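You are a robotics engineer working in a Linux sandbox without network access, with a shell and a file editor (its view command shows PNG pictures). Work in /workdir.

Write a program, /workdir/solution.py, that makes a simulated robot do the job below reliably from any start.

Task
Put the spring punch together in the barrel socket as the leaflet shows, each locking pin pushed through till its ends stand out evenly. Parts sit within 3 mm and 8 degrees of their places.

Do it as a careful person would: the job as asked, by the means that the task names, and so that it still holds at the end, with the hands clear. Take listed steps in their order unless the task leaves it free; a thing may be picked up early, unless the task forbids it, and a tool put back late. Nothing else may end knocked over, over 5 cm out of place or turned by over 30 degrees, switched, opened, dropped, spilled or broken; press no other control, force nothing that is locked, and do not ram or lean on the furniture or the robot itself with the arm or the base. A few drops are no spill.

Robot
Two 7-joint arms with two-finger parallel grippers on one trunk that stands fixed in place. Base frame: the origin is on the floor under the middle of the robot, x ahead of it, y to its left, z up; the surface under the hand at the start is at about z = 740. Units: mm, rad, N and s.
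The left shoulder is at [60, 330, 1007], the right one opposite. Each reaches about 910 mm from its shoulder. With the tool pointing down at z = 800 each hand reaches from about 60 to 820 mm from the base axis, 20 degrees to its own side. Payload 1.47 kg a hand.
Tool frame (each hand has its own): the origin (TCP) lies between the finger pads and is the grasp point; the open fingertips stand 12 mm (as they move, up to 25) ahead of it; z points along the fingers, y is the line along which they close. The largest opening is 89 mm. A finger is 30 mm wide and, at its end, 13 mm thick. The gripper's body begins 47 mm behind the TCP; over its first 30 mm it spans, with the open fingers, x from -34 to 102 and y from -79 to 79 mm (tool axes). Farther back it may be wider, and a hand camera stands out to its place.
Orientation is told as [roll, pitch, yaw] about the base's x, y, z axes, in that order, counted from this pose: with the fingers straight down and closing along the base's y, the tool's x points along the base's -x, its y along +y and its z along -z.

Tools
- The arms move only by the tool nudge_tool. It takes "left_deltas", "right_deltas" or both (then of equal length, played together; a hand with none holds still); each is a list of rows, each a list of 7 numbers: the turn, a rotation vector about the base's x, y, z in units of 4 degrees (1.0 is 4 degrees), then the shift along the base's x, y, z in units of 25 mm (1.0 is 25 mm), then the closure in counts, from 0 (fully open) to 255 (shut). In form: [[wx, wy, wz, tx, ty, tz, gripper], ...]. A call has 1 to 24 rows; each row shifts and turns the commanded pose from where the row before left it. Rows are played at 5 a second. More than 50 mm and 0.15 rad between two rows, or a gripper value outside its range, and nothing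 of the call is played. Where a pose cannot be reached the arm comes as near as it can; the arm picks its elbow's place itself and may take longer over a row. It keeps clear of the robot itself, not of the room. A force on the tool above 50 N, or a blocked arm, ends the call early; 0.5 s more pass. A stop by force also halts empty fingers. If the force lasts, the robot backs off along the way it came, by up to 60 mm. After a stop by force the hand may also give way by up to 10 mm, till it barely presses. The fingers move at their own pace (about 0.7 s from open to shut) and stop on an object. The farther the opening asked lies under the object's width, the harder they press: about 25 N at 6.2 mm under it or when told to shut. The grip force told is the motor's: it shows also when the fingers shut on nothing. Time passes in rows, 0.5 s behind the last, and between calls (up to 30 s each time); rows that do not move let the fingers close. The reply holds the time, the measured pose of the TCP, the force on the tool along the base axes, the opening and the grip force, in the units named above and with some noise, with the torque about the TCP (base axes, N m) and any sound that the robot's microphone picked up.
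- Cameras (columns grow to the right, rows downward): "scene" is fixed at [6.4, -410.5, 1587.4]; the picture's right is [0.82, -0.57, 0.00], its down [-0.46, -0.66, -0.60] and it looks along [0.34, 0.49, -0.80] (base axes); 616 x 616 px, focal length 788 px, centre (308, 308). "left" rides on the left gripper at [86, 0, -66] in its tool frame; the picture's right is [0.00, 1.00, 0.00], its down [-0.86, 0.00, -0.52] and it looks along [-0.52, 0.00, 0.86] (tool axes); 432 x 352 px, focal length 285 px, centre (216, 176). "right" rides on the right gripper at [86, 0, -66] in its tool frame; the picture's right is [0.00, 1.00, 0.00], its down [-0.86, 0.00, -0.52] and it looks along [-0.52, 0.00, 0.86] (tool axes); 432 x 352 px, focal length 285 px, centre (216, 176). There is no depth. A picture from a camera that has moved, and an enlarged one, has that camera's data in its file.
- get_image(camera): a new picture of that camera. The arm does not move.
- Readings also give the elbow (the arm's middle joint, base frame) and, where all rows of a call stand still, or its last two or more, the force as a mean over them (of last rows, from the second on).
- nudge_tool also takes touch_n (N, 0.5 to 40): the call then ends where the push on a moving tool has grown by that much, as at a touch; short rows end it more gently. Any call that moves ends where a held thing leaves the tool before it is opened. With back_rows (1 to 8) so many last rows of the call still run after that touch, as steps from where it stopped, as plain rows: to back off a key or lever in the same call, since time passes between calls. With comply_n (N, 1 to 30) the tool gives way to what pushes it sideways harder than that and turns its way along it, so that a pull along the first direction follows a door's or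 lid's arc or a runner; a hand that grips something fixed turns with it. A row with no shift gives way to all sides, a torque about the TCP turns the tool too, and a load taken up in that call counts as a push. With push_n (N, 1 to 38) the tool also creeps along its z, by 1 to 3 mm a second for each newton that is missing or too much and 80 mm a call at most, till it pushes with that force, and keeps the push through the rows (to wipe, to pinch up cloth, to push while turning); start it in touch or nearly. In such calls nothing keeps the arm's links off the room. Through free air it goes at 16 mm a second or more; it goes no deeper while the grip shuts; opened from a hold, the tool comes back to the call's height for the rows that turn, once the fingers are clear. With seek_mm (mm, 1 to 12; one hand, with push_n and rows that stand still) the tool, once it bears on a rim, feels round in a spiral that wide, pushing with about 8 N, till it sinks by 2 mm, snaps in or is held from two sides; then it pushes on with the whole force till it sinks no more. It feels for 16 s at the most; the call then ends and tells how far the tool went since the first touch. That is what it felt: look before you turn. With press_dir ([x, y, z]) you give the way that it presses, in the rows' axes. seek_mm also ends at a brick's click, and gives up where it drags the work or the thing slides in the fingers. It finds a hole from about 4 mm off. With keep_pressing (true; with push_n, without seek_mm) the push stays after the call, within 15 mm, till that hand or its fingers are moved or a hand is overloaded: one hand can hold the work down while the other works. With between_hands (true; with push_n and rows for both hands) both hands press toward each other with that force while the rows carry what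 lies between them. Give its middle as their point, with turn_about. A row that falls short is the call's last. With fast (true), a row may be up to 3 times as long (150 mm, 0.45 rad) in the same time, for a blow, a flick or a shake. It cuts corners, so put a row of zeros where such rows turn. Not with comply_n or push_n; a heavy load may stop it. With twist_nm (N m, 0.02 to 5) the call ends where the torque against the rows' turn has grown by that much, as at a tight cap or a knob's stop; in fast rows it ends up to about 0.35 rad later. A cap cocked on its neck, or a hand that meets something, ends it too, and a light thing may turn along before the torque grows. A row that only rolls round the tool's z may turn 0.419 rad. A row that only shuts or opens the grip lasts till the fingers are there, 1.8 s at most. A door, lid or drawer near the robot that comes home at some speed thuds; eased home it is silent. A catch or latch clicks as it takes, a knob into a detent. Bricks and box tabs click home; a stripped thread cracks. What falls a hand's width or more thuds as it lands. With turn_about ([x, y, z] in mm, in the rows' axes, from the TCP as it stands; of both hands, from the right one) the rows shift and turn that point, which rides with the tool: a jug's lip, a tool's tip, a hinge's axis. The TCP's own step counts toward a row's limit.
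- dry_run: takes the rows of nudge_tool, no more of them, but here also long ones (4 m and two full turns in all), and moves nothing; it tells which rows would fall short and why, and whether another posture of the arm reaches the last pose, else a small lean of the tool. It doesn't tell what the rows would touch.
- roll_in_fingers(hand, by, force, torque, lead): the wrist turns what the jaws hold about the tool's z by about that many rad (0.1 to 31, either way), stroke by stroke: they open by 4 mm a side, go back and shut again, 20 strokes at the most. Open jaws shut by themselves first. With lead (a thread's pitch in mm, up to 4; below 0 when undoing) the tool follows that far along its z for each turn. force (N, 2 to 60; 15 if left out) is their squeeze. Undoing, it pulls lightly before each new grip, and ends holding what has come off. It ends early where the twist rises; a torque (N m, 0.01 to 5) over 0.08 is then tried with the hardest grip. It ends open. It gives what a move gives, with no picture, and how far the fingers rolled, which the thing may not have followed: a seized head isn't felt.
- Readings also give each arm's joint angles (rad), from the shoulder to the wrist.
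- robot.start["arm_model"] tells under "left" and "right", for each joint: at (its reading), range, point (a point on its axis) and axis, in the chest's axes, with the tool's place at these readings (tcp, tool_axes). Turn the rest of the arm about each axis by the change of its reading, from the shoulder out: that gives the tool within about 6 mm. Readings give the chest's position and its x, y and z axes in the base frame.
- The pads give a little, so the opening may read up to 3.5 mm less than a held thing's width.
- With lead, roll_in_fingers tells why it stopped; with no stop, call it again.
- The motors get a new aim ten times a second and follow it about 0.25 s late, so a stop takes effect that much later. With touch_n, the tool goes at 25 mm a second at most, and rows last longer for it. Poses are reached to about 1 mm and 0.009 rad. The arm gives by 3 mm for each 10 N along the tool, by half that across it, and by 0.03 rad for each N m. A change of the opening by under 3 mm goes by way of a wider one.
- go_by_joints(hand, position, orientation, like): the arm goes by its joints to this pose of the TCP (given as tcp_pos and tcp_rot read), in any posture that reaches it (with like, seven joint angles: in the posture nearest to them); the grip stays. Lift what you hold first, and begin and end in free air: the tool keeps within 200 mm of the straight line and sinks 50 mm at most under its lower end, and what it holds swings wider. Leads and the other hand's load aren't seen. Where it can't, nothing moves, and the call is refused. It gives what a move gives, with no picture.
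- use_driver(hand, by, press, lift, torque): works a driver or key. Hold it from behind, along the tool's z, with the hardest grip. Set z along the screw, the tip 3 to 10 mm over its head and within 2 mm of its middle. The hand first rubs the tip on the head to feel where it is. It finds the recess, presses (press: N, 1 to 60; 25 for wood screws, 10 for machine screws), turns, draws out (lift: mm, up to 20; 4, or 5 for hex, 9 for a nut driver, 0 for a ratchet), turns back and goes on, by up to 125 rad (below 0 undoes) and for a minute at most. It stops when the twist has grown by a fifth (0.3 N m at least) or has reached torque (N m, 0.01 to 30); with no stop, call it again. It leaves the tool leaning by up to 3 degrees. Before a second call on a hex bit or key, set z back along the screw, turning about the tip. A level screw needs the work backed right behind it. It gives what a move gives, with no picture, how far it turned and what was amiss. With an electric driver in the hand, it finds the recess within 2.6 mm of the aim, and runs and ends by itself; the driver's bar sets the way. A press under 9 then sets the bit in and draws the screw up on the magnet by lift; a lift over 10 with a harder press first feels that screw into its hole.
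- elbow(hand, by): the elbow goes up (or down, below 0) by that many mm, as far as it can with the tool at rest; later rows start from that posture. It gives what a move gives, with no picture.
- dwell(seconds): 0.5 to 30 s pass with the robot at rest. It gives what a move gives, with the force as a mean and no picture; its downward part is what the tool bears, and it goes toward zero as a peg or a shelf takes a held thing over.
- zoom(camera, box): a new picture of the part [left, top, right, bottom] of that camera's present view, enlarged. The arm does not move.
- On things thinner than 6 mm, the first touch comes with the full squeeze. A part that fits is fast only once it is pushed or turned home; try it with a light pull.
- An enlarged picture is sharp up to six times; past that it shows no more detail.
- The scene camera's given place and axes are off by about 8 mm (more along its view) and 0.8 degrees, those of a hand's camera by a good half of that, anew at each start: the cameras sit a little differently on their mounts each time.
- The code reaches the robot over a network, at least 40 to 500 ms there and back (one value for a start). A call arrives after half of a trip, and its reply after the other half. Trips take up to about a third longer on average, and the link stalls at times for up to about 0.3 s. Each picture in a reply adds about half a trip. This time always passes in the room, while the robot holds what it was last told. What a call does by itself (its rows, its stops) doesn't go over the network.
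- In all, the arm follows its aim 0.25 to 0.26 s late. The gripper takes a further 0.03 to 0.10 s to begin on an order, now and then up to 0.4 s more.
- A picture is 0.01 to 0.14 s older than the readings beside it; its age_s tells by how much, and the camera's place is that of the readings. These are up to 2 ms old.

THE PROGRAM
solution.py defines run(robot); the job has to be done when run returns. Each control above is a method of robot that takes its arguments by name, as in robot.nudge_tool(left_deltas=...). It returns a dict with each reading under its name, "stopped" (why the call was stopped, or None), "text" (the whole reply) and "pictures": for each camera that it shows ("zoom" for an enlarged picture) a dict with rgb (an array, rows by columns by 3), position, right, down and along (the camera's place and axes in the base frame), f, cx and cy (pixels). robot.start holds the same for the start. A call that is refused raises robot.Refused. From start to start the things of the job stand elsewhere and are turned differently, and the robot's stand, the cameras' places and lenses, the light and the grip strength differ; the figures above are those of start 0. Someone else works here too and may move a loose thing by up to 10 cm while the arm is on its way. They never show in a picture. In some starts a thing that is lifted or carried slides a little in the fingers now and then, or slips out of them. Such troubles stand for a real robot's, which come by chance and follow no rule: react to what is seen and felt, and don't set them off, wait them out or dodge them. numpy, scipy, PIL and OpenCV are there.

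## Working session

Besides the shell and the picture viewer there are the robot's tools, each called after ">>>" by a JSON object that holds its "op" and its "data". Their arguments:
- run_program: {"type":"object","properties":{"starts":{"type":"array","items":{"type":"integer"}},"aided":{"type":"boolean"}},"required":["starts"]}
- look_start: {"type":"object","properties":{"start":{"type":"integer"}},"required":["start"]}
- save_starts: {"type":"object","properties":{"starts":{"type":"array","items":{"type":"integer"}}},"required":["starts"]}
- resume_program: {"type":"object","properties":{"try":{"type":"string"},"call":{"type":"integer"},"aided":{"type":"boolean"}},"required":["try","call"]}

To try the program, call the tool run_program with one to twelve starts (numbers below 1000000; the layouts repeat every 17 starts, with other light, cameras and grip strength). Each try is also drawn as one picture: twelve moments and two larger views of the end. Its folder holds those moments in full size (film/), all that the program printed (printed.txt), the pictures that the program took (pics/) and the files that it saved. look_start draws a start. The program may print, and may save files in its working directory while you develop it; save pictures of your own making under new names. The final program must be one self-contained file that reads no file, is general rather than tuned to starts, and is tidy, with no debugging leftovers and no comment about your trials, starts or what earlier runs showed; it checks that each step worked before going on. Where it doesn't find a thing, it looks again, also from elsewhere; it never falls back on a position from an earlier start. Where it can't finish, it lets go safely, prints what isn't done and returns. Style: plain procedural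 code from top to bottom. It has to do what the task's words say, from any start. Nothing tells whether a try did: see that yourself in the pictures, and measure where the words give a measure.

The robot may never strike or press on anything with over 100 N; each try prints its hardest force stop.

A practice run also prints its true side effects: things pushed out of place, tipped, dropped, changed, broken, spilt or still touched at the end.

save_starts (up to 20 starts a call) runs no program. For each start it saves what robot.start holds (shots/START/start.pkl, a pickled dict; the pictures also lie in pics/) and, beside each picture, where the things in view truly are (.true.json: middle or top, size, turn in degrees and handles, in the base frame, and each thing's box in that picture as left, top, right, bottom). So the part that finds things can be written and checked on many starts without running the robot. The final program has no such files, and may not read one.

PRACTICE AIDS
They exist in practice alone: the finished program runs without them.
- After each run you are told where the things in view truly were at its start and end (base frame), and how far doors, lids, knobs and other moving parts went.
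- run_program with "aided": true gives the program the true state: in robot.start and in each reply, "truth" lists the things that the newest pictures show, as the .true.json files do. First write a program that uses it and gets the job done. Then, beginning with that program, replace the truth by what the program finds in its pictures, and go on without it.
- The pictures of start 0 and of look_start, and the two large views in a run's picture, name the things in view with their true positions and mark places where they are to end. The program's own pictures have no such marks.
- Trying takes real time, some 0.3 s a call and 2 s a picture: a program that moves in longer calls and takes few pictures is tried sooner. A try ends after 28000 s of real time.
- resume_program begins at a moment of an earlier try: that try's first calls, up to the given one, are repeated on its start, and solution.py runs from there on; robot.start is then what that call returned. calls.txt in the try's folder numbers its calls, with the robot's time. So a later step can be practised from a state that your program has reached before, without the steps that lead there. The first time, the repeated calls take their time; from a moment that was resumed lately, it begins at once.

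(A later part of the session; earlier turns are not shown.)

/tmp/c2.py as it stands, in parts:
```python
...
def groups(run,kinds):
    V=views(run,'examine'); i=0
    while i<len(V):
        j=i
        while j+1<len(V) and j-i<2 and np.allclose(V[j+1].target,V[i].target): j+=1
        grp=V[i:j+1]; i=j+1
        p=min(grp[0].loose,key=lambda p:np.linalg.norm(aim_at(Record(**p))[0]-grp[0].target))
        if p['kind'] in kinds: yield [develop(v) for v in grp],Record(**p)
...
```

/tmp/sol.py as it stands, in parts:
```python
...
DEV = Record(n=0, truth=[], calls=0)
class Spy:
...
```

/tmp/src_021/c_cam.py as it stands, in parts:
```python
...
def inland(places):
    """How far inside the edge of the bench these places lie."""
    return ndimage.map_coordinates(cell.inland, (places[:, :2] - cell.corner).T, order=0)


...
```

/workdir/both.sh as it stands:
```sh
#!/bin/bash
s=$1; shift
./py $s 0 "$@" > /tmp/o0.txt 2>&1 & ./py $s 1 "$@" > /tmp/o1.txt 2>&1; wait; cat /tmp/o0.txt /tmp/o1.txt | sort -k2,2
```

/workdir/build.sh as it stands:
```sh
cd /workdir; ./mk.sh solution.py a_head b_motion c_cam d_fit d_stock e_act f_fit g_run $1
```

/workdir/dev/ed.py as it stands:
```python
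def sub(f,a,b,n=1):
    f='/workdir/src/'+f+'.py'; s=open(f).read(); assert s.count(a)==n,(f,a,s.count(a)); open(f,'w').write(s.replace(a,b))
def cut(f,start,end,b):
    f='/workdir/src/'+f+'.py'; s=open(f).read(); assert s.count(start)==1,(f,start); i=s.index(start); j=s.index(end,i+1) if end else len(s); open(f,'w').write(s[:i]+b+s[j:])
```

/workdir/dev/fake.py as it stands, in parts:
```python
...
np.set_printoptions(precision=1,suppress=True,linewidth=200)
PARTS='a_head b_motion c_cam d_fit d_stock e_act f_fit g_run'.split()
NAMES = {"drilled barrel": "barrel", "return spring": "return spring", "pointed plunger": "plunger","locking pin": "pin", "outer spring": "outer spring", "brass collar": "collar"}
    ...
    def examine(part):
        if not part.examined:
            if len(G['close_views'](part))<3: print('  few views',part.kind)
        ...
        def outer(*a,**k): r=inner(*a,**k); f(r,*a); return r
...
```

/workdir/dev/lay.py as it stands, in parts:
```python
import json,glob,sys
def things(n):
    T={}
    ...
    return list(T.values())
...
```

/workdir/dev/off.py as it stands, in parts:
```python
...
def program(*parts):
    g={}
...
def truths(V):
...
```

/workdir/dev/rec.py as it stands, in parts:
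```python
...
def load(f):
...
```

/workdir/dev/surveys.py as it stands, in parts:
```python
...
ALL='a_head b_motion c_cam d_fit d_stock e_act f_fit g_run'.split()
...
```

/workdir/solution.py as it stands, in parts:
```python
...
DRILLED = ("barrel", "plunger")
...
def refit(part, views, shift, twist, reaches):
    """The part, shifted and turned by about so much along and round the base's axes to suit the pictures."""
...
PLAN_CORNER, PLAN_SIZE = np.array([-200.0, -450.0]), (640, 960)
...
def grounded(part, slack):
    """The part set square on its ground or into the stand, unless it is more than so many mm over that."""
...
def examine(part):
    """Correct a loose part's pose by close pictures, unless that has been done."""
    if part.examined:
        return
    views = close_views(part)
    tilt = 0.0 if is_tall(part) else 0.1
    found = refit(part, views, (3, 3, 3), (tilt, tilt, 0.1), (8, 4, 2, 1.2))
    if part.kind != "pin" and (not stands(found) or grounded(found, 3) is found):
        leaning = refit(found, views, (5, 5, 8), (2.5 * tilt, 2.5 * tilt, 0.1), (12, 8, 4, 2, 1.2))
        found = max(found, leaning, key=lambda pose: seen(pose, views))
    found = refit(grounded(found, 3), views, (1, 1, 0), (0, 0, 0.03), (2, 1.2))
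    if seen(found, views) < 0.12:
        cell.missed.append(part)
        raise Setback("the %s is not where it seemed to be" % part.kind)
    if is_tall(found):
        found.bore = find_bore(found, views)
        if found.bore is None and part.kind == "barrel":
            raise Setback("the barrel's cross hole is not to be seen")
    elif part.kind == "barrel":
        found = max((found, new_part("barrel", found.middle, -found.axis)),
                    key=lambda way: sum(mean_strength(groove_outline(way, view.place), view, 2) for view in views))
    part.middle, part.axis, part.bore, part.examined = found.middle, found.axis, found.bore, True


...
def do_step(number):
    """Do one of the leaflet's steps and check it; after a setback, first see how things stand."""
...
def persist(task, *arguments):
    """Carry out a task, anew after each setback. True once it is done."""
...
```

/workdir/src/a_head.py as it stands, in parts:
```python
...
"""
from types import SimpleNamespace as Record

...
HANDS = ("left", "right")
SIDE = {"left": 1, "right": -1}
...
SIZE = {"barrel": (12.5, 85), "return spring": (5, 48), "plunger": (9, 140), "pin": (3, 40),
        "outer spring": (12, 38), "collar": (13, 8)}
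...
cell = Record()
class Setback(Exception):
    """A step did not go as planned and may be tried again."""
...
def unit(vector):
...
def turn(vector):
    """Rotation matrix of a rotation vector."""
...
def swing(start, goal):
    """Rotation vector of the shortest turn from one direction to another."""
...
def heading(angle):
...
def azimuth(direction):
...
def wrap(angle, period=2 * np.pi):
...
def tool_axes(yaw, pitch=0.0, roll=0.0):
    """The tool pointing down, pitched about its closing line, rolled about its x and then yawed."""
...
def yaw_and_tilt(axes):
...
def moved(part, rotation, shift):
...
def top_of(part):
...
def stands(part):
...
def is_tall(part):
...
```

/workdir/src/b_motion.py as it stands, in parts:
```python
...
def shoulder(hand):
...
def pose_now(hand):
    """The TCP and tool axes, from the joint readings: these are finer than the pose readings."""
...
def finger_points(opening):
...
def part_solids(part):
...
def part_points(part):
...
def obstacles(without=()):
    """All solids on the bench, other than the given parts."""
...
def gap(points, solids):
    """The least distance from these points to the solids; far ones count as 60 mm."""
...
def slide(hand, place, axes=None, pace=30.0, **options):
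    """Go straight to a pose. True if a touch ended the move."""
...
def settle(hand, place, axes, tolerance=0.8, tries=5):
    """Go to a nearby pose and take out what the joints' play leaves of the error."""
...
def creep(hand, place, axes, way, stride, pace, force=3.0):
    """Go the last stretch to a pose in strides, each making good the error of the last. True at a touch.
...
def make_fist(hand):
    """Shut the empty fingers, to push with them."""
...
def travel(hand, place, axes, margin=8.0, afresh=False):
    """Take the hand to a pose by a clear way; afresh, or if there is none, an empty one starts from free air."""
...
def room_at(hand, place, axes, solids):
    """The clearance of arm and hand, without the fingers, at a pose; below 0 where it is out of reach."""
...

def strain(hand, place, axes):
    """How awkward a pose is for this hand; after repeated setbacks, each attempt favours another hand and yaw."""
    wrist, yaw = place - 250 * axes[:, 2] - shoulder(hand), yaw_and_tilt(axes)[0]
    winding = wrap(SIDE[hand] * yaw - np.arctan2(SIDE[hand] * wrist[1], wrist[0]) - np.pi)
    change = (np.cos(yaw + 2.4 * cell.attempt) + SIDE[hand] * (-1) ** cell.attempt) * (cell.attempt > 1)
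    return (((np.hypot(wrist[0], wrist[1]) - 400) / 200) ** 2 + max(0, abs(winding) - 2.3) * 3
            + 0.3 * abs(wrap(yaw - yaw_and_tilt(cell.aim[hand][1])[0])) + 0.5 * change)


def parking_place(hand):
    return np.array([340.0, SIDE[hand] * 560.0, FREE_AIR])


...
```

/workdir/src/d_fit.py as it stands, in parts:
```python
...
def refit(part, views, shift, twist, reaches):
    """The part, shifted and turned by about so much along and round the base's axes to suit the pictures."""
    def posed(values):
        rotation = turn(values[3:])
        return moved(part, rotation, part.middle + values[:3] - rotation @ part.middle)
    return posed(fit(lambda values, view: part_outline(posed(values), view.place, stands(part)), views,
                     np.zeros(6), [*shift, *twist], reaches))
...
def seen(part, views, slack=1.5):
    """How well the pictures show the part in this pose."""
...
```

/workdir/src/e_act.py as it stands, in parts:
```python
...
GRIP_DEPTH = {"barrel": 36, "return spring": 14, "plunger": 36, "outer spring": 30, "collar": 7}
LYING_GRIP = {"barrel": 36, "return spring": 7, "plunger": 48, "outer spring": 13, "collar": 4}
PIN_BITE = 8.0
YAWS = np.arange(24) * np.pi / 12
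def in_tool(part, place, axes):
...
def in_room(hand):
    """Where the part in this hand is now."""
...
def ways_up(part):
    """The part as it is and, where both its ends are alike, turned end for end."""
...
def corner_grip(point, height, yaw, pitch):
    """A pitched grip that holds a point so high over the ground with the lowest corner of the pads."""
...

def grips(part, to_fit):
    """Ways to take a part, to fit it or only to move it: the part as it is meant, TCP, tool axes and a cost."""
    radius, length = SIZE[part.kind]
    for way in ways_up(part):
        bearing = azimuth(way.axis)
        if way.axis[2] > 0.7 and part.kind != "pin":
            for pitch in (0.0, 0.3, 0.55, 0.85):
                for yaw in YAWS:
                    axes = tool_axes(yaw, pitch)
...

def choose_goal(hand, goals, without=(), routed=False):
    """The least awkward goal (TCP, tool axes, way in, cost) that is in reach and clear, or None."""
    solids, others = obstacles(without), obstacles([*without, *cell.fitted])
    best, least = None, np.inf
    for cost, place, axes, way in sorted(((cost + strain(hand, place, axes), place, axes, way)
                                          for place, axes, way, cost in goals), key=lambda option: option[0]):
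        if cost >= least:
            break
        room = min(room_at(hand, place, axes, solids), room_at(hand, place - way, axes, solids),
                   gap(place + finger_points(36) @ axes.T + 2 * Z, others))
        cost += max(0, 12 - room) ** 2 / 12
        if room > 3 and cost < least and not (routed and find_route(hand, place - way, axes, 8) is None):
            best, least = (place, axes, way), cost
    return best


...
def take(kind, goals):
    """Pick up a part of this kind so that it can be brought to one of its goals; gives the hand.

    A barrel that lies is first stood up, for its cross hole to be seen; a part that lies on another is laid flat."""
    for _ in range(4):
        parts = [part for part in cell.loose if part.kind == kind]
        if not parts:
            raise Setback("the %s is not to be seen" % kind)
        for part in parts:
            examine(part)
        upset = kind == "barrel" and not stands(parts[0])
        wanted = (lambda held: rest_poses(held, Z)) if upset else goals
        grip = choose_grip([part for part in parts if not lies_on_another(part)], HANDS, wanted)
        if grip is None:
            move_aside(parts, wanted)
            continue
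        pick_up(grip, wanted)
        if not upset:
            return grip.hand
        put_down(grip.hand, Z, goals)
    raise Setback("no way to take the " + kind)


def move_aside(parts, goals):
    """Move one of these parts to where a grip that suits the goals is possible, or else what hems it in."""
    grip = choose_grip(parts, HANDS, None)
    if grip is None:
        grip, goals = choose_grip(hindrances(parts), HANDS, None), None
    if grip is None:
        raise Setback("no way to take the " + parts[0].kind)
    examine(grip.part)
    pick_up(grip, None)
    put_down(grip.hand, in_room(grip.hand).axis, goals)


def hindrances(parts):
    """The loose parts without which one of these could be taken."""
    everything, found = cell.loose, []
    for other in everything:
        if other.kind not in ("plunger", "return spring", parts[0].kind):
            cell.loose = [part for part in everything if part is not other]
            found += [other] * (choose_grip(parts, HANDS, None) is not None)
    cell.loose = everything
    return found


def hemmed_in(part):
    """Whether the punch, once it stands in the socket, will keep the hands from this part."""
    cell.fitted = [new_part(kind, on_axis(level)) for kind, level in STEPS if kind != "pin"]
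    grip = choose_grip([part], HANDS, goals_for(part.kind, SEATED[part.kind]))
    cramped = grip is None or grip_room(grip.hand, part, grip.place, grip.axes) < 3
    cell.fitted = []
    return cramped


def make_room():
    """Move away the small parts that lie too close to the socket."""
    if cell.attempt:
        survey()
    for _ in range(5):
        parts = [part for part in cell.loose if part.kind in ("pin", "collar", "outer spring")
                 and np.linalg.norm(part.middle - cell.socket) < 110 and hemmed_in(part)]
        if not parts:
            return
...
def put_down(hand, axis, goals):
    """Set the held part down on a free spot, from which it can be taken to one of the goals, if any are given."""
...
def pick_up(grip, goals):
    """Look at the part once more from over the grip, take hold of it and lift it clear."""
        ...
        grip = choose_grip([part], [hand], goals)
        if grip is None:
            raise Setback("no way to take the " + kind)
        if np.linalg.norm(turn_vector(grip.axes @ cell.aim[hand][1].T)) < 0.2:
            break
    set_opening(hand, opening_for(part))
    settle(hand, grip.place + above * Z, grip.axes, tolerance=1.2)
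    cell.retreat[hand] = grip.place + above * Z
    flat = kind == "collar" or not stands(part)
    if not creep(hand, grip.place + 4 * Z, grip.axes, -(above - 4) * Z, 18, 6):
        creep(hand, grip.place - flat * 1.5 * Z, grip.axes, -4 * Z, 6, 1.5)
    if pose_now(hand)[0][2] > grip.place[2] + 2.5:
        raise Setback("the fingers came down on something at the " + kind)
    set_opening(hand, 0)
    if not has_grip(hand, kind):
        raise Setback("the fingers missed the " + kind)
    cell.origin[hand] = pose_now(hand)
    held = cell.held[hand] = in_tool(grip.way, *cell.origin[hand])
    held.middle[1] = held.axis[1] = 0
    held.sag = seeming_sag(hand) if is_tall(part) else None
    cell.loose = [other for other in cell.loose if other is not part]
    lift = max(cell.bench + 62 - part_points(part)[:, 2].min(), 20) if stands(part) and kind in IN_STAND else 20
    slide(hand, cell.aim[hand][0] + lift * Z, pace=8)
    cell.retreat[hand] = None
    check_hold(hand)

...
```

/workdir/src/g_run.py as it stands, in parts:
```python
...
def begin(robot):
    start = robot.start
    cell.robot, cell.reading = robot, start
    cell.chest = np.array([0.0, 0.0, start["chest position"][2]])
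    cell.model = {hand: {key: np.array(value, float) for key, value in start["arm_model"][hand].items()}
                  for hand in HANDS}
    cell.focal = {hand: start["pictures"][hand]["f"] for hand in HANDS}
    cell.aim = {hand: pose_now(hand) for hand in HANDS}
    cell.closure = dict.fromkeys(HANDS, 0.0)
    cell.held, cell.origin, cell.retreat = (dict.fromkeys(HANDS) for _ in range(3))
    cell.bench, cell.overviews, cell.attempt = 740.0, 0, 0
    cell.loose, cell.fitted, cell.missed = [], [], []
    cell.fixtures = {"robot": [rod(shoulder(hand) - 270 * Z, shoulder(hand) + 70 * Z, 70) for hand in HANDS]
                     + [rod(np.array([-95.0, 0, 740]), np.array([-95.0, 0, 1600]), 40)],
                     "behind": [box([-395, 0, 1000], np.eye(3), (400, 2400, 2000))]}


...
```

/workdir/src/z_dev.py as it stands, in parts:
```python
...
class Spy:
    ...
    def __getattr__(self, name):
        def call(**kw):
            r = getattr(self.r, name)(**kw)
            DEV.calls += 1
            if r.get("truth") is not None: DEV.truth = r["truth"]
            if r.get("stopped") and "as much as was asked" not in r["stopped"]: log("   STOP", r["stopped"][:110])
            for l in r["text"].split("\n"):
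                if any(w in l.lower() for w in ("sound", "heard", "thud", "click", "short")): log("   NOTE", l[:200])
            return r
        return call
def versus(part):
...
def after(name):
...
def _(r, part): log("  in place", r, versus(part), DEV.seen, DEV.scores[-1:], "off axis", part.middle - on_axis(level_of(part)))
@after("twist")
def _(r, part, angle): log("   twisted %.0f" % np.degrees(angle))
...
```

```bash
cd /workdir; ./py - <<'E'
from ed import *
cut('e_act','def grips(part, to_fit):','def choose_goal(','''def standing_grips(part, to_fit):
    """Grips on the top of a part that stands; only to move it, the tips or the edges of the pads will do."""
    full, top, lean = GRIP_DEPTH[part.kind], top_of(part), turn(swing(Z, part.axis))
    holds = [(full, 0, 0.0)] + [(min(full, 14), 0, 2.0), (min(full, 16), 10, 4.0)] * (not to_fit)
    for (depth, edge, cost), pitch, yaw in product(holds, (0.0, 0.3, 0.55, 0.85), YAWS):
        axes = tool_axes(yaw, pitch)
        place = top - depth * Z - axes @ [edge, 0, 25]
        if part.kind == "collar" and pitch:
            place = corner_grip(top - 4 * Z, 4, yaw, pitch)[0]
        place, axes = top + lean @ (place - top), lean @ axes
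        askew = 0 if part.bore is None else part.bore @ axes[:, 1]
        yield place, axes, cost + 4 * pitch + 15 * abs(axes[2, 1]) + 12 * askew ** 2


def lying_grips(part, to_fit):
    """Grips on the end of a part that lies; only to move it, it may be taken anywhere along its length."""
    (radius, length), bearing = SIZE[part.kind], azimuth(part.axis)
    if part.kind == "pin":
        axes = turn(swing(heading(bearing), part.axis)) @ tool_axes(bearing + np.pi)
        yield part.middle - axes @ [16 + length / 2 - PIN_BITE, 0, 25.4 - radius], axes, 0.0
    else:
        point = top_of(part) - LYING_GRIP[part.kind] * part.axis
        for pitch in (0.8, 0.95, 0.6):
            yield *corner_grip(point, radius - 0.7, bearing, pitch), 5 * abs(pitch - 0.8)
    if to_fit:
        return
    body = part_solids(part)[0]
    for share, yaw in product((0, 0.5, -0.5, 1, -1), (bearing, bearing + np.pi)):
        point = body.middle + share * (body.half[2] + 5) * part.axis
        for depth, cost in ((radius - 0.6, 0.5), (min(radius - 0.6, 4), 3.0)):
            yield point + (25 - depth) * Z, tool_axes(yaw), cost + 3 * share ** 2
        point = body.middle + share * (body.half[2] + radius - 11) * part.axis
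        for pitch in (0.45, 0.8, 1.0):
            yield *corner_grip(point, radius, yaw, pitch), 1 + 2 * pitch + 3 * share ** 2


def grips(part, to_fit):
    """Ways to take a part that have not failed before: the part as it is meant, TCP, tool axes and a cost."""
    for way in ways_up(part):
        if way.axis[2] > -0.7:
            upright = way.axis[2] > 0.7 and part.kind != "pin"
            for place, axes, cost in (standing_grips if upright else lying_grips)(way, to_fit):
                if not any(np.linalg.norm(place + 25 * axes[:, 2] - tip) < 7 and abs(axes[:, 1] @ line) > 0.93
                           for tip, line in cell.failed_grips):
                    yield way, place, axes, cost


def opening_for(part):
    return 2 * SIZE[part.kind][0] + (9 if part.kind == "pin" else 14)


def grip_room(hand, part, place, axes, openings=None):
    """The least clearance of a grip, open and shut, where the fingers may come close to what the part rests on."""
    openings = openings or (opening_for(part), 2 * SIZE[part.kind][0])
    fingers = place + np.vstack([finger_points(opening) for opening in openings]) @ axes.T
    fingers = fingers[fingers[:, 2] > part_points(part)[:, 2].min() + 3]
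    return min(room_at(hand, place, axes, obstacles()) - 3, gap(fingers + 3 * Z, obstacles([part])))


def effort(hand, place, axes):
    """The strain of a pose; after repeated setbacks, each attempt favours another hand and yaw."""
    change = np.cos(yaw_and_tilt(axes)[0] + 2.4 * cell.attempt) + SIDE[hand] * (-1) ** cell.attempt
    return strain(hand, place, axes) + 0.5 * change * (cell.attempt > 1)


def choose_grip(parts, hands, goals):
    """The best part, hand and grip with which one of the goals, if any are given, can be reached; or None."""
    options = [(cost + effort(hand, place, axes), part, way, hand, place, axes)
               for part in parts for way, place, axes, cost in grips(part, goals is not None) for hand in hands]
    best, least = None, np.inf
    for cost, part, way, hand, place, axes in sorted(options, key=lambda option: option[0]):
        if cost >= least:
            break
        room = grip_room(hand, part, place, axes)
        cost += max(0, 9 - room) ** 2 / 6
        if room < 0.5 or cost >= least or room_at(hand, place + 70 * Z, axes, obstacles()) < 3:
            continue
        if goals is None or choose_goal(hand, goals(in_tool(way, place, axes)), [part]) is not None:
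            best, least = Record(part=part, way=way, hand=hand, place=place, axes=axes), cost
    return best


''')
sub('e_act','sorted(((cost + strain(hand, place, axes), place, axes, way)','sorted(((cost + effort(hand, place, axes), place, axes, way)')
sub('a_head','from types import','from itertools import product\nfrom types import')
cut('b_motion','def strain(','def parking_place','''def strain(hand, place, axes):
    """How awkward a pose is for this hand; with the wrist close to the shoulder, the elbow would swing far back."""
    wrist, yaw = place - 250 * axes[:, 2] - shoulder(hand), yaw_and_tilt(axes)[0]
    reach, winding = np.hypot(*wrist[:2]), wrap(SIDE[hand] * (yaw - azimuth(wrist)) - np.pi)
    return (((reach - 400) / 200) ** 2 + max(0, 300 - reach, 150 - wrist[0]) / 30 + max(0, abs(winding) - 2.3) * 3
            + 0.3 * abs(wrap(yaw - yaw_and_tilt(cell.aim[hand][1])[0])))


''')
sub('e_act','''    A barrel that lies is first stood up, for its cross hole to be seen; a part that lies on another is laid flat."""
    for _ in range(4):''','''    A barrel that lies or leans is first stood up, for its cross hole to be seen."""
    for _ in range(5):''')
sub('e_act','upset = kind == "barrel" and not stands(parts[0])','upset = kind == "barrel" and parts[0].bore is None')
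cut('e_act','def move_aside(','def hindrances','''def move_aside(parts, goals):
    """Move one of these parts to where a grip that suits the goals is possible, or else what hems it in."""
    grip = choose_grip(parts, HANDS, None)
    if grip is None:
        grip, goals = choose_grip(hindrances(parts), HANDS, None), None
    if grip is None:
        shove(parts[0])
        return
    examine(grip.part)
    pick_up(grip, None)
    put_down(grip.hand, in_room(grip.hand).axis, goals)


def free_run(part, direction):
    """How far a part can be pushed this way over the bench, but no farther than to where it has room."""
    for run in range(0, 120, 10):
        ahead = moved(part, np.eye(3), (run + 10) * direction + 3 * Z)
        room = gap(part_points(ahead), obstacles([part]))
        if room < -3 or inland(ahead.middle[None])[0] < 50:
            return run
        if room > 20:
            break
    return max(run + 10, 30)


def shoves(part):
    """Ways to push a lying part lengthwise with the shut fingertips: hand, first TCP, tool axes, way and cost."""
    (radius, length), bearing = SIZE[part.kind], azimuth(part.axis)
    for direction in np.outer((1, -1), heading(bearing)):
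        run = free_run(part, direction)
        behind = part.middle - (length / 2 + 18) * direction
        for hand, side, edge, pitch in product(HANDS, (1, -1), (0, 13, -13), (0.0, 0.3)):
            yaw = bearing + side * np.pi / 2
            axes = tool_axes(yaw, pitch)
            place = behind + edge * heading(yaw) + (16 * np.sin(pitch) - max(radius - 4, 1.5)) * Z - 25 * axes[:, 2]
            if run > 15 and not stands(part):
                yield hand, place, axes, (run + 12) * direction, effort(hand, place, axes) + abs(edge) / 8 + 4 * pitch


def shove(part):
    """Push a part that lies too tight for the fingers out of its corner."""
    for hand, place, axes, way, _ in sorted(shoves(part), key=lambda option: option[-1]):
        if all(grip_room(hand, part, place + share * way, axes, [0]) > 0.5 for share in np.linspace(0, 1, 7)):
            break
    else:
        raise Setback("no way to take the " + part.kind)
    make_fist(hand)
    travel(hand, place + 70 * Z, axes, afresh=True)
    settle(hand, place + 70 * Z, axes, tolerance=1.2)
    cell.retreat[hand] = place + 70 * Z
    if creep(hand, place, axes, -70 * Z, 18, 4):
        place = pose_now(hand)[0] + Z
    creep(hand, place + way, axes, way, 20, 3, force=8)
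    part.middle, part.examined = part.middle + pose_now(hand)[0] - place - 12 * unit(way), False
    slide(hand, cell.aim[hand][0] - 5 * unit(way), pace=5)
    slide(hand, cell.aim[hand][0] + 70 * Z, pace=10)


''')
sub('e_act','''    flat = kind == "collar" or not stands(part)
''','''    cell.failed_grips.append((grip.place + 25 * grip.axes[:, 2], grip.axes[:, 1]))
    flat = kind == "collar" or not stands(part)
''')
sub('e_act','''    cell.origin[hand] = pose_now(hand)
''','''    cell.failed_grips.pop()
    cell.origin[hand] = pose_now(hand)
''')
sub('g_run','cell.loose, cell.fitted, cell.missed = [], [], []','cell.loose, cell.fitted, cell.missed, cell.failed_grips = [], [], [], []')
E
(T=1500 ./py dev/fake.py 0 1 2 3 4 5 6 7 8 > /tmp/o0.txt 2>&1 &  T=1500 ./py dev/fake.py 9 10 11 12 13 14 15 16 > /tmp/o1.txt 2>&1; wait; cat /tmp/o0.txt /tmp/o1.txt | cut -c1-200)
```

```text
#### layout 0
The punch is assembled.
  cpu 8 t 720 {'calls': 428, 'pics': 80, 'nolook': 0}
#### layout 1
  cal views 7
  set down pin [110. 120.   3.]
The punch is assembled.
  cpu 17 t 769 {'calls': 454, 'pics': 83, 'nolook': 0}
#### layout 2
  set down barrel [140.  120.   12.5]
  set down barrel [140.  120.   42.5]
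  set down collar [110.  90.   4.]
The punch is assembled.
  cpu 15 t 891 {'calls': 519, 'pics': 92, 'nolook': 0}
#### layout 3
  cal views 7
  set down pin [200. 210.   3.]
The punch is assembled.
  cpu 14 t 788 {'calls': 460, 'pics': 82, 'nolook': 0}
#### layout 4
  cal views 7
The punch is assembled.
  cpu 11 t 746 {'calls': 431, 'pics': 78, 'nolook': 0}
#### layout 5
  set down collar [140.  -0.   4.]
  set down pin [ 20. 270.   3.]
  set down pin [140.   0.   3.]
The punch is assembled.
  cpu 12 t 865 {'calls': 513, 'pics': 92, 'nolook': 0}
#### layout 6
  cal views 7
  set down barrel [200.  210.   42.5]
  set down pin [80.  90.1  3. ]
The punch is assembled.
  cpu 14 t 828 {'calls': 488, 'pics': 87, 'nolook': 0}
#### layout 7
  cal views 7
  set down pin [200. 180.   3.]
The punch is assembled.
  cpu 8 t 761 {'calls': 451, 'pics': 82, 'nolook': 0}
#### layout 8
  cal views 7
The punch is assembled.
  cpu 10 t 718 {'calls': 426, 'pics': 78, 'nolook': 0}
#### layout 9
The punch is assembled.
  cpu 8 t 727 {'calls': 431, 'pics': 80, 'nolook': 0}
#### layout 10
  cal views 7
The punch is assembled.
  cpu 7 t 733 {'calls': 429, 'pics': 78, 'nolook': 0}
#### layout 11
The punch is assembled.
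  cpu 7 t 727 {'calls': 429, 'pics': 79, 'nolook': 0}
#### layout 12
  cal views 7
  set down pin [-10. 210.   3.]
The punch is assembled.
  cpu 9 t 779 {'calls': 456, 'pics': 82, 'nolook': 0}
#### layout 13
The punch is assembled.
  cpu 11 t 718 {'calls': 427, 'pics': 79, 'nolook': 0}
#### layout 14
  cal views 7
  set down collar [140. -30.   4.]
  few views collar
The punch is assembled.
  cpu 12 t 832 {'calls': 482, 'pics': 92, 'nolook': 0}
#### layout 15
  set down pin [170. 210.   3.]
The punch is assembled.
  cpu 8 t 770 {'calls': 457, 'pics': 84, 'nolook': 0}
#### layout 16
The punch is assembled.
  cpu 7 t 748 {'calls': 438, 'pics': 80, 'nolook': 0}
```

```bash
cd /workdir; grep -h "set down\|^.*== do_step barrel" runs/021_start*/log.txt runs/022_start*/log.txt | head -0; for r in runs/02[123]_start*; do n=${r##*start}; echo "$r L$((n%17)): $(grep 'set down' $r/log.txt | sed 's/.*set down//' | tr '\n' ';')"; done | sort -k2,2 | cut -c1-220; ./py - <<'E'
from lay import things
for n in (2,6):
    print([(t['name'],t['centre'],t['tilt'],t['yaw']) for t in things(n) if 'barrel' in t['name']])
E
```

```text
runs/022_start153 L0: 
runs/023_start170 L0: 
runs/021_start146 L10: 
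runs/022_start163 L10: 
runs/023_start180 L10: 
runs/021_start147 L11: 
runs/022_start164 L11: 
runs/021_start148 L12:  pin [307.1 199.6 743. ];
runs/023_start182 L12: 
runs/021_start149 L13: 
runs/022_start167 L14:  collar [708.8  11.1 744. ];
runs/023_start184 L14:  collar [677.3 -20.1 744. ];
runs/021_start151 L15: 
runs/022_start168 L15:  pin [488.   98.8 743. ];
runs/022_start152 L16: 
runs/021_start137 L1: 
runs/022_start154 L1:  pin [427.6  10.1 743. ];
runs/023_start171 L1:  pin [426.8  10.4 743. ];
runs/022_start155 L2:  barrel [458.6   9.6 752.5]; barrel [456.5  10.7 782.5]; collar [ 482.8 -128.1  744. ];
runs/021_start139 L3: 
runs/022_start156 L3:  pin [516.6  99.3 743. ];
runs/023_start173 L3:  plunger [517.1 100.3 749. ];
runs/021_start140 L4: 
runs/023_start174 L4: 
runs/021_start141 L5:  pin [ 457.3 -110.5  743. ]; pin [ 455.8 -109.5  743. ];
runs/022_start158 L5:  collar [ 458.2 -108.6  744. ]; pin [337.2 159.1 743. ]; pin [ 456.8 -109.5  743. ];
runs/023_start175 L5:  collar [ 457.8 -109.8  744. ]; pin [337.5 161.1 743. ]; pin [ 457.2 -110.6  743. ];
runs/022_start159 L6:  barrel [518.5 199.7 782.5]; pin [396.4  79.9 743. ];
runs/023_start176 L6:  barrel [517.2 201.3 782.5]; pin [396.2  80.3 743. ];
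runs/021_start143 L7: 
runs/022_start160 L7:  pin [516.6 119.5 743. ];
runs/023_start177 L7:  pin [517.4 120.4 743. ];
runs/021_start144 L8: 
runs/023_start178 L8:  collar [ 319. -188.  744.];
runs/021_start145 L9: 
runs/023_start179 L9:  return spring [427.1 191.2 745. ];
[('drilled barrel', [216.0, -134.0, 753.0], 90, -91.0)]
[('drilled barrel', [288.0, 93.0, 782.0], 0, 26.0)]
```

```bash
cd /workdir; cat dev/surveys.py dev/rec.py; ./py - <<'E'
from ed import *
sub('d_fit','''    def posed(values):
        rotation = turn(values[3:])
        return moved(part, rotation, part.middle + values[:3] - rotation @ part.middle)
''','''    def posed(values):
        rotation, pivot = turn(values[3:]), top_of(part) if is_tall(part) else part.middle
        return moved(part, rotation, pivot + values[:3] - rotation @ pivot)
''')
E
cat > dev/tall.py <<'E'
"""tilted fits of tall parts on recorded close views: ./py dev/tall.py 0|1 runs"""
from surveys import *
for run in sorted(sum([glob.glob('/workdir/runs/'+r) for r in sys.argv[2:]],[]))[int(sys.argv[1])::2]:
    g=program(*ALL); cell=g['cell']; cell.bench=740.
    fs=sorted(glob.glob(run+'/v???_examine.pkl')); groups=[]
    for f in fs:
        v=load(f); v.n=int(os.path.basename(f)[1:4])
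        if groups and groups[-1][-1].n==v.n-1 and np.allclose(groups[-1][-1].target,v.target) and len(groups[-1])<3: groups[-1].append(v)
        else: groups.append([v])
    for V in groups:
        P=[Record(**p) for p in V[0].loose]; part=min(P,key=lambda p:np.linalg.norm(g['aim_at'](p)[0]-V[0].target))
        if not g['is_tall'](part): continue
        tr=truths(V); e0,t=versus(part,tr)
        if t is None or np.linalg.norm(e0)>30: continue
        for v in V: g['develop'](v)
        a=g['refit'](part,V,(3,3,3),(0,0,0),(8,4,2,1.2))
        b=g['refit'](a,V,(5,5,8),(.3,.3,0),(12,8,4,2,1.2))
        print('c',run[-3:],V[0].n,part.kind,versus(a,tr)[0].round(1),'%.2f'%g['seen'](a,V),'->',versus(b,tr)[0].round(1),'tilt %.0f/%s'%(np.degrees(np.arccos(abs(b.axis[2]))),t['tilt']),'%.2f'%g['seen'](b,V),flush=True)
E
./both.sh dev/tall.py '025_*' '023_*'
```

```text
"""recorded surveys: helpers"""
from off import *
import re,time
ALL='a_head b_motion c_cam d_fit d_stock e_act f_fit g_run'.split()
def surveys(run):
    """(last view number, count) of each take_stock of a run"""
    return [(int(m[0]),int(m[1])) for m in re.findall(r'v(\d+)\]\s+stock done \w+ (\d+)',open(run+'/log.txt').read())]
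def setup(g,run,n,count=12):
    fs=[f for f in sorted(glob.glob(run+'/v???_overview.pkl')) if int(os.path.basename(f)[1:4])<=n][-count:]
    V=[load(f) for f in fs]; cell=g['cell']
    ds=[pickle.load(open(f,'rb')) for f in sorted(glob.glob(run+'/cell_*.pkl'),key=lambda f:int(f.split('_')[-1][:-4]))]
    d=next(d for d in ds if d['loose']); vars(cell).update(d); cell.missed=[]; cell.loose=[]
    cell.fixtures={k:v for k,v in cell.fixtures.items() if k in('robot','socket','unseen','behind')}
    cell.fitted=[Record(**p) for p in V[-1].fitted]; cell.corner=V[-1].corner
    return V
def R(s): return glob.glob('/workdir/runs/*start%s'%s)[-1]
"""offline access to recorded views"""
import pickle,glob,cv2,numpy as np,subprocess,os,sys
from types import SimpleNamespace as Record
np.set_printoptions(precision=2,suppress=True,linewidth=200)
def load(f):
    d=pickle.load(open(f,'rb')); d['rgb']=cv2.imdecode(d['rgb'],1); d['file']=f
    return Record(**d)
def views(run,*tags):
    return [load(f) for f in sorted(sum((glob.glob(f'{run}/v???_{t}.pkl') for t in tags),[]))]
RUNS=sorted(glob.glob('/workdir/runs/017_start*')+glob.glob('/workdir/runs/018_start*'))
c 170 30 barrel [ 0.  -0.7  1.3] 0.93 -> [-0.5 -0.3  1.3] tilt 1/0 0.93
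c 171 32 barrel [-0.8 -0.1  0.8] 0.88 -> [-1.3 -0.2  0.8] tilt 1/0 0.88
c 173 28 barrel [-0.1  0.1  1.5] 0.89 -> [0.1 0.2 1.6] tilt 0/0 0.90
c 173 62 plunger [-0.2 -0.8  1. ] 0.65 -> [-3.1 -2.   0.9] tilt 3/0 0.65
c 174 28 barrel [-0.1 -0.4  1.6] 0.94 -> [0.6 0.1 1.6] tilt 1/0 0.94
c 175 119 plunger [ 0.1 -0.3  0.7] 0.76 -> [-2.5  2.1  0.8] tilt 3/0 0.77
c 175 140 plunger [-0.1 -0.7 -0.5] 0.80 -> [ 5.6 -1.6 -0.8] tilt 5/0 0.81
c 175 53 barrel [-0.2 -0.6  0.4] 0.92 -> [ 0.5 -1.2  0.3] tilt 1/0 0.92
c 176 31 barrel [ 0.2 -0.3  0.3] 0.93 -> [-0.6 -0.4  0.3] tilt 1/0 0.93
c 176 39 barrel [-0.4  0.2  1.1] 0.92 -> [-0.   0.1  1.1] tilt 1/0 0.92
c 176 72 plunger [-0.4  0.1 -0.1] 0.75 -> [0.1 5.  0.2] tilt 4/0 0.75
c 177 32 barrel [-0.  -0.7  1.6] 0.93 -> [ 0.4 -0.5  1.6] tilt 1/0 0.92
c 177 53 barrel [-0.5  0.5  1.7] 0.86 -> [-0.2  0.3  1.7] tilt 1/0 0.87
c 178 109 plunger [ 0.  -0.1  0.3] 0.76 -> [-1.5  2.9  0.5] tilt 3/0 0.76
c 178 28 barrel [-0.5 -0.3  0.9] 0.92 -> [-0.5  0.4  0.9] tilt 1/0 0.92
c 179 30 barrel [-0.3 -0.3  1.1] 0.90 -> [-0.1  0.1  1.2] tilt 1/0 0.89
c 179 99 plunger [ 0.8 -0.2  1.8] 0.78 -> [-1.1 -1.3  1.8] tilt 2/0 0.79
c 180 28 barrel [-0.1 -0.1  0.5] 0.87 -> [-0.7 -0.2  0.5] tilt 1/0 0.87
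c 182 42 barrel [0.2 0.5 0.2] 0.73 -> [ 0.5 -0.2  0.3] tilt 1/0 0.73
c 184 44 barrel [-0.5  0.4 -0.6] 0.78 -> [ 0.3  2.6 -0.7] tilt 3/0 0.78
c 184 78 plunger [-0.2 -0.5 -0.7] 0.82 -> [ 6.2 -2.2 -0.4] tilt 6/0 0.82
c 184 99 plunger [-0.2  0.1 -0.8] 0.81 -> [ 4.9 -1.2 -0.6] tilt 5/0 0.81
c 187 29 barrel [-0.7 -0.5  0.9] 0.94 -> [-1.  -0.1  0.9] tilt 1/0 0.94
c 188 133 barrel [-24.4   1.2   0.5] 0.07 -> [-0.4 -0.6  0.1] tilt 32/31 0.88
c 188 152 barrel [-30.8  -1.5   6.1] 0.00 -> [-1.  -1.7 -1.6] tilt 31/32 0.89
c 188 33 barrel [-0.2 -0.2 -0.1] 0.88 -> [-0.8 -0.7 -0.2] tilt 1/0 0.87
c 188 54 barrel [-19.3  -1.5 -10.2] 0.15 -> [-0.9 -1.5 -0.1] tilt 29/30 0.59
c 188 73 barrel [-23.    2.8  -0.6] 0.05 -> [-1.3 -1.1 -0.5] tilt 31/31 0.80
c 188 91 barrel [-19.1   0.4 -10.3] 0.15 -> [-1.1 -1.  -0.8] tilt 31/31 0.58
c 189 38 barrel [0.4 0.1 0.7] 0.77 -> [-0.3  0.7  0.6] tilt 1/0 0.77
c 189 72 plunger [-0.3 -0.2  0.4] 0.84 -> [-0.3 -4.3  0.5] tilt 4/0 0.84
c 190 28 barrel [-0.   0.5  1.5] 0.92 -> [ 0.2 -0.7  1.5] tilt 2/0 0.91
c 190 46 plunger [-0.2 -0.3  0.3] 0.75 -> [ 3.3 -0.5  0.4] tilt 3/0 0.76
c 190 66 plunger [-0.2 -0.6 -0.2] 0.62 -> [ 1.2 -5.3  0.4] tilt 4/0 0.63
c 191 101 plunger [-0.5 -0.4  1. ] 0.59 -> [-0.1  2.2  1.1] tilt 2/0 0.59
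c 191 28 barrel [-0.3  0.6  0.6] 0.92 -> [0.6 1.  0.5] tilt 1/0 0.92
c 191 46 barrel [-0.2 -0.1  0.7] 0.88 -> [-0.2 -1.   0.8] tilt 1/0 0.88
c 191 67 barrel [0.3 0.3 0.5] 0.85 -> [ 1.7 -0.3  0.5] tilt 2/0 0.85
c 192 38 barrel [-0.4 -0.6  1.4] 0.94 -> [-0.7 -0.2  1.4] tilt 1/0 0.94
c 192 71 plunger [-0.5  0.  -0.3] 0.79 -> [-5.  -0.6 -0.4] tilt 4/0 0.79
c 193 30 barrel [ 0.7 -0.2  0.6] 0.88 -> [ 0.1 -0.7  0.6] tilt 1/0 0.88
c 193 38 barrel [0.5 0.5 0.8] 0.88 -> [1.8 0.2 0.8] tilt 2/0 0.88
c 193 71 plunger [-0.5 -0.  -0.2] 0.72 -> [-1.8  5.4  0.1] tilt 5/0 0.72
c 195 28 barrel [-0.3 -0.7  1.8] 0.92 -> [ 0.2 -0.5  1.8] tilt 1/0 0.92
c 195 63 plunger [-0.  -0.7  1.5] 0.80 -> [0.9 2.4 1.6] tilt 3/0 0.79
c 195 84 plunger [-0.6  0.8  0.1] 0.79 -> [ 1.8 -2.3  0.2] tilt 3/0 0.79
c 196 30 barrel [ 0.3 -0.4  1. ] 0.93 -> [-0.2  0.3  1. ] tilt 1/0 0.94
c 196 51 barrel [0.4 0.3 1.3] 0.93 -> [0.1 0.4 1.3] tilt 0/0 0.93
c 199 31 barrel [-0.6  0.5 -0.8] 0.73 -> [-0.4 -1.1 -0.9] tilt 2/0 0.73
c 199 52 barrel [-0.9 -0.3 -1. ] 0.70 -> [-1.7 -2.7 -1.2] tilt 3/0 0.70
c 199 68 plunger [-0.3  0.3 -1.5] 0.69 -> [-4.2 -2.1 -1.3] tilt 4/0 0.69
c 201 44 barrel [-0.4  0.4  0.3] 0.78 -> [0.5 1.1 0.2] tilt 2/0 0.79
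c 201 60 plunger [ 0.2 -0.5 -0.1] 0.86 -> [ 4.7 -3.3  0.1] tilt 5/0 0.85
c 202 33 barrel [ 0.   0.2 -0.3] 0.93 -> [ 0.   1.5 -0.3] tilt 2/0 0.93
c 202 66 plunger [-0.1  0.3  0.6] 0.82 -> [-1.2 -2.6  0.7] tilt 3/0 0.82
```

```bash
cd /workdir; ls src/old; cat mk.sh; grep -l "cell_" runs/*/solution.py | head -3; grep -n "pickle.load" runs/*/solution.py | head
```

```text
a_head.py
b_motion.py
c_cam.py
c_cam_old.py
d_fit.py
d_stock.py
e_act.py
e_act_old.py
t_kin.py
x_exp.py
z_truth.py
z_truth_old.py
#!/bin/bash
out=$1; shift; : > $out.tmp
for p in "$@"; do cat /workdir/src/$p.py >> $out.tmp; done; mv $out.tmp $out
runs/020_start119/solution.py
runs/020_start121/solution.py
runs/020_start125/solution.py
```

```bash
cd /workdir; ./py - <<'E'
from ed import *
cut('d_stock','    if part.kind != "pin" and (not stands(found) or grounded(found, 3) is found):','    found = refit(grounded','''    if part.kind != "pin" and (part.kind in DRILLED or not stands(found) or grounded(found, 3) is found):
        leaning = refit(found, views, (5, 5, 8), (0.27, 0.27, 0.1), (12, 8, 4, 2, 1.2))
        if seen(leaning, views) > seen(found, views) + 0.1 * is_tall(found):
            found = leaning
''')
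sub('d_stock','''    if is_tall(found):
        found.bore''','''    if is_tall(found) and found.axis[2] > 0.995:
        found.bore''')
sub('d_stock','''    elif part.kind == "barrel":
        found = max(''','''    elif part.kind == "barrel" and not stands(found):
        found = max(''')
sub('z_dev','''            for l in r["text"].split("\\n"):
''','''            if "left_joint angles" in r:
                if not hasattr(DEV, "j"): DEV.j = open("joints.txt", "w")
                f = sys._getframe(1); names = []
                while f and len(names) < 9: names.append(f.f_code.co_name); f = f.f_back
                print(DEV.calls, name, "<".join(names), *[v for h in HANDS for v in (*r[h + "_joint angles"], *r[h + "_elbow"])], file=DEV.j, flush=True)
            for l in r["text"].split("\\n"):
''')
sub('z_dev','("sound", "heard", "thud", "click", "short")','("sound", "heard", "thud", "click", "short", "lean")')
sub('z_dev','''@after("twist")''','''@after("shove")
def _(r, part): log("   shoved", versus(part))
@after("twist")''')
E
cat > dev/res.py <<'E'
"""res.py run:call ... -> solution.py that resumes the step after that call"""
import sys,pickle,base64,zlib,subprocess,glob
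S={}
for spec in sys.argv[1:]:
    run,n=spec.split(':'); run=glob.glob('/workdir/runs/'+run)[-1]
    t=float([l for l in open(run+'/calls.txt') if l.split()[0]==n][0].split()[1])
    S[t]=base64.b64encode(zlib.compress(open(f'{run}/cell_{int(n):03d}.pkl','rb').read())).decode()
    print(run,n,t)
open('/workdir/src/x_res.py','w').write('''
import base64, zlib
DROPS = 0
STATES = %r
def run(robot):
    robot = Spy(robot)
    d = pickle.loads(zlib.decompress(base64.b64decode(STATES[min(STATES, key=lambda t: abs(t - robot.start["time_s"]))])))
    cell.failed_grips = []
    vars(cell).update(d); cell.robot, cell.reading, cell.inland = robot, robot.start, np.full(PLAN_SIZE, 100.0)
    cell.missed = []
    number = len(cell.fitted)
    def step(number):
        if not cell.attempt: raise Setback("resumed")
        do_step(number)
    print(persist(step, number)); persist(clear_hands)
'''%S)
subprocess.run(['/workdir/build.sh','z_dev x_res'],shell=False,executable=None) if 0 else subprocess.run('cd /workdir; ./build.sh "z_dev x_res"',shell=True)
E
./py dev/res.py 025_start187:129 025_start188:173 025_start189:417 025_start191:513 025_start196:288; tail -c 600 solution.py
```

```text
/workdir/runs/025_start187 129 262.1
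/workdir/runs/025_start188 173 282.6
/workdir/runs/025_start189 417 786.8
/workdir/runs/025_start191 513 779.9
/workdir/runs/025_start196 288 451.3
mqXa20v/xZzk+K9/uiIW99VvADwM3nnbEd7O++chTC66P0GZ78zQJYT83gPz7dEi89/eE23muTZiQUHDAR/wVnJvKW'}
def run(robot):
    robot = Spy(robot)
    d = pickle.loads(zlib.decompress(base64.b64decode(STATES[min(STATES, key=lambda t: abs(t - robot.start["time_s"]))])))
    cell.failed_grips = []
    vars(cell).update(d); cell.robot, cell.reading, cell.inland = robot, robot.start, np.full(PLAN_SIZE, 100.0)
    cell.missed = []
    number = len(cell.fitted)
    def step(number):
        if not cell.attempt: raise Setback("resumed")
        do_step(number)
    print(persist(step, number)); persist(clear_hands)
```

>>> {"op": "resume_program", "data": {"try": "025_start187", "call": 129, "aided": true}}

```text
start 187: the program ran to its end; ended at 500 s after 127 calls; force stops 0; side effects: none; picture: runs/027_start187/film.png
truly, at the start (base frame, mm): drilled barrel middle [449.0, 73.0, 782.0], turned -78.0 degrees; return spring middle [374.0, 162.0, 768.0], turned -88.0 degrees; pointed plunger middle [375.0, 104.0, 816.0], turned -88.0 degrees; locking pin middle [241.0, -180.0, 743.0], turned -90.0 degrees; outer spring middle [423.0, -129.0, 759.0], turned 65.0 degrees; brass collar middle [254.0, 58.0, 744.0], turned -128.0 degrees; locking pin middle [238.0, -117.0, 743.0], turned 158.0 degrees; plunger stand middle [374.0, 164.0, 765.0], turned -88.0 degrees; leaflet middle [653.0, -10.0, 873.0], turned -99.0 degrees; pin rest middle [327.0, -160.0, 752.0], turned -90.0 degrees; scrap tray middle [442.0, -550.0, 754.0], turned -90.0 degrees
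truly, at the end (base frame, mm): drilled barrel middle [317.0, -10.0, 792.0], turned -90.0 degrees; return spring middle [374.0, 162.0, 768.0], turned -88.0 degrees; pointed plunger middle [375.0, 104.0, 816.0], turned -88.0 degrees; locking pin middle [241.0, -180.0, 743.0], turned -90.0 degrees; outer spring middle [423.0, -129.0, 759.0], turned 65.0 degrees; brass collar middle [254.0, 58.0, 744.0], turned -128.0 degrees; locking pin middle [238.0, -117.0, 743.0], turned 158.0 degrees; scrap tray middle [442.0, -550.0, 754.0], turned -90.0 degrees; leaflet middle [641.0, -750.0, 873.0], turned -90.0 degrees
Setback: resumed
True
```

>>> {"op": "resume_program", "data": {"try": "025_start188", "call": 173, "aided": true}}

```text
start 188: the program ran to its end; ended at 468 s after 133 calls; force stops 0; side effects: none; picture: runs/028_start188/film.png
truly, at the start (base frame, mm): drilled barrel middle [412.0, 240.0, 782.0], turned -179.0 degrees; return spring middle [283.0, 102.0, 768.0], turned -69.0 degrees; pointed plunger middle [304.0, 48.0, 816.0], turned -69.0 degrees; locking pin middle [385.0, -199.0, 743.0], turned 111.0 degrees; outer spring middle [346.0, -37.0, 759.0], turned 70.0 degrees; brass collar middle [320.0, -193.0, 744.0], turned 68.0 degrees; locking pin middle [249.0, -62.0, 743.0], turned -32.0 degrees; leaflet middle [615.0, -118.0, 873.0], turned -98.0 degrees; pin rest middle [327.0, -260.0, 752.0], turned -90.0 degrees; plunger stand middle [282.0, 104.0, 765.0], turned -69.0 degrees
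truly, at the end (base frame, mm): drilled barrel middle [317.0, -110.0, 792.0], turned 95.0 degrees; return spring middle [283.0, 102.0, 768.0], turned -69.0 degrees; pointed plunger middle [304.0, 48.0, 816.0], turned -69.0 degrees; locking pin middle [385.0, -199.0, 743.0], turned 111.0 degrees; outer spring middle [346.0, -37.0, 759.0], turned 70.0 degrees; brass collar middle [320.0, -193.0, 744.0], turned 68.0 degrees; locking pin middle [427.0, 11.0, 743.0], turned -45.0 degrees; scrap tray middle [442.0, -650.0, 754.0], turned -90.0 degrees
Setback: resumed
True
```

>>> {"op": "resume_program", "data": {"try": "025_start189", "call": 417, "aided": true}}

```text
start 189: the program ran to its end; ended at 2318 s after 759 calls; force stops 0; side effects: none; picture: runs/029_start189/film.png
truly, at the start (base frame, mm): drilled barrel middle [216.0, -134.0, 753.0], turned -91.0 degrees; return spring middle [386.0, 91.0, 768.0], turned -127.0 degrees; pointed plunger middle [351.0, 45.0, 816.0], turned -127.0 degrees; locking pin middle [477.0, -115.0, 743.0], turned 112.0 degrees; outer spring middle [426.0, -90.0, 759.0], turned -4.0 degrees; brass collar middle [481.0, -128.0, 747.0], turned 143.0 degrees; locking pin middle [262.0, 38.0, 743.0], turned -5.0 degrees; pin rest middle [327.0, -260.0, 752.0], turned -90.0 degrees; leaflet middle [633.0, -68.0, 873.0], turned -84.0 degrees; plunger stand middle [387.0, 92.0, 765.0], turned -127.0 degrees
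truly, at the end (base frame, mm): drilled barrel middle [317.0, -110.0, 792.0], turned -90.0 degrees; return spring middle [433.0, 69.0, 753.0], turned 0.0 degrees; pointed plunger middle [358.0, -18.0, 749.0], turned -97.0 degrees; locking pin middle [477.0, -115.0, 743.0], turned 112.0 degrees; outer spring middle [426.0, -90.0, 759.0], turned -4.0 degrees; brass collar middle [481.0, -128.0, 747.0], turned 143.0 degrees; locking pin middle [259.0, 36.0, 743.0], turned -7.0 degrees; scrap tray middle [442.0, -650.0, 754.0], turned -90.0 degrees
Setback: resumed
Setback: the plunger is not in its place
Setback: the plunger is not to be seen
Setback: the plunger is not in its place
Setback: the plunger is not to be seen
Setback: the plunger is not to be seen
Setback: neither camera gets a view
Setback: the plunger is not where it seemed to be
False
```

>>> {"op": "resume_program", "data": {"try": "025_start191", "call": 513, "aided": true}}

```text
start 191: the program ran to its end; ended at 957 s after 128 calls; force stops 0; side effects: none; picture: runs/030_start191/film.png
truly, at the start (base frame, mm): drilled barrel middle [247.0, -54.0, 782.0], turned -76.0 degrees; return spring middle [280.0, 147.0, 768.0], turned -80.0 degrees; pointed plunger middle [290.0, 90.0, 816.0], turned -80.0 degrees; locking pin middle [280.0, -280.0, 743.0], turned -154.0 degrees; outer spring middle [461.0, 262.0, 759.0], turned 112.0 degrees; brass collar middle [229.0, -135.0, 744.0], turned 99.0 degrees; locking pin middle [224.0, -162.0, 743.0], turned 151.0 degrees; leaflet middle [506.0, -61.0, 873.0], turned -89.0 degrees; pin rest middle [327.0, -160.0, 752.0], turned -90.0 degrees; plunger stand middle [280.0, 149.0, 765.0], turned -80.0 degrees
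truly, at the end (base frame, mm): drilled barrel middle [317.0, -10.0, 792.0], turned 87.0 degrees; pointed plunger middle [317.0, -11.0, 828.0], turned -91.0 degrees; scrap tray middle [442.0, -550.0, 754.0], turned -90.0 degrees; leaflet middle [641.0, -750.0, 873.0], turned -90.0 degrees
Setback: resumed
True
```

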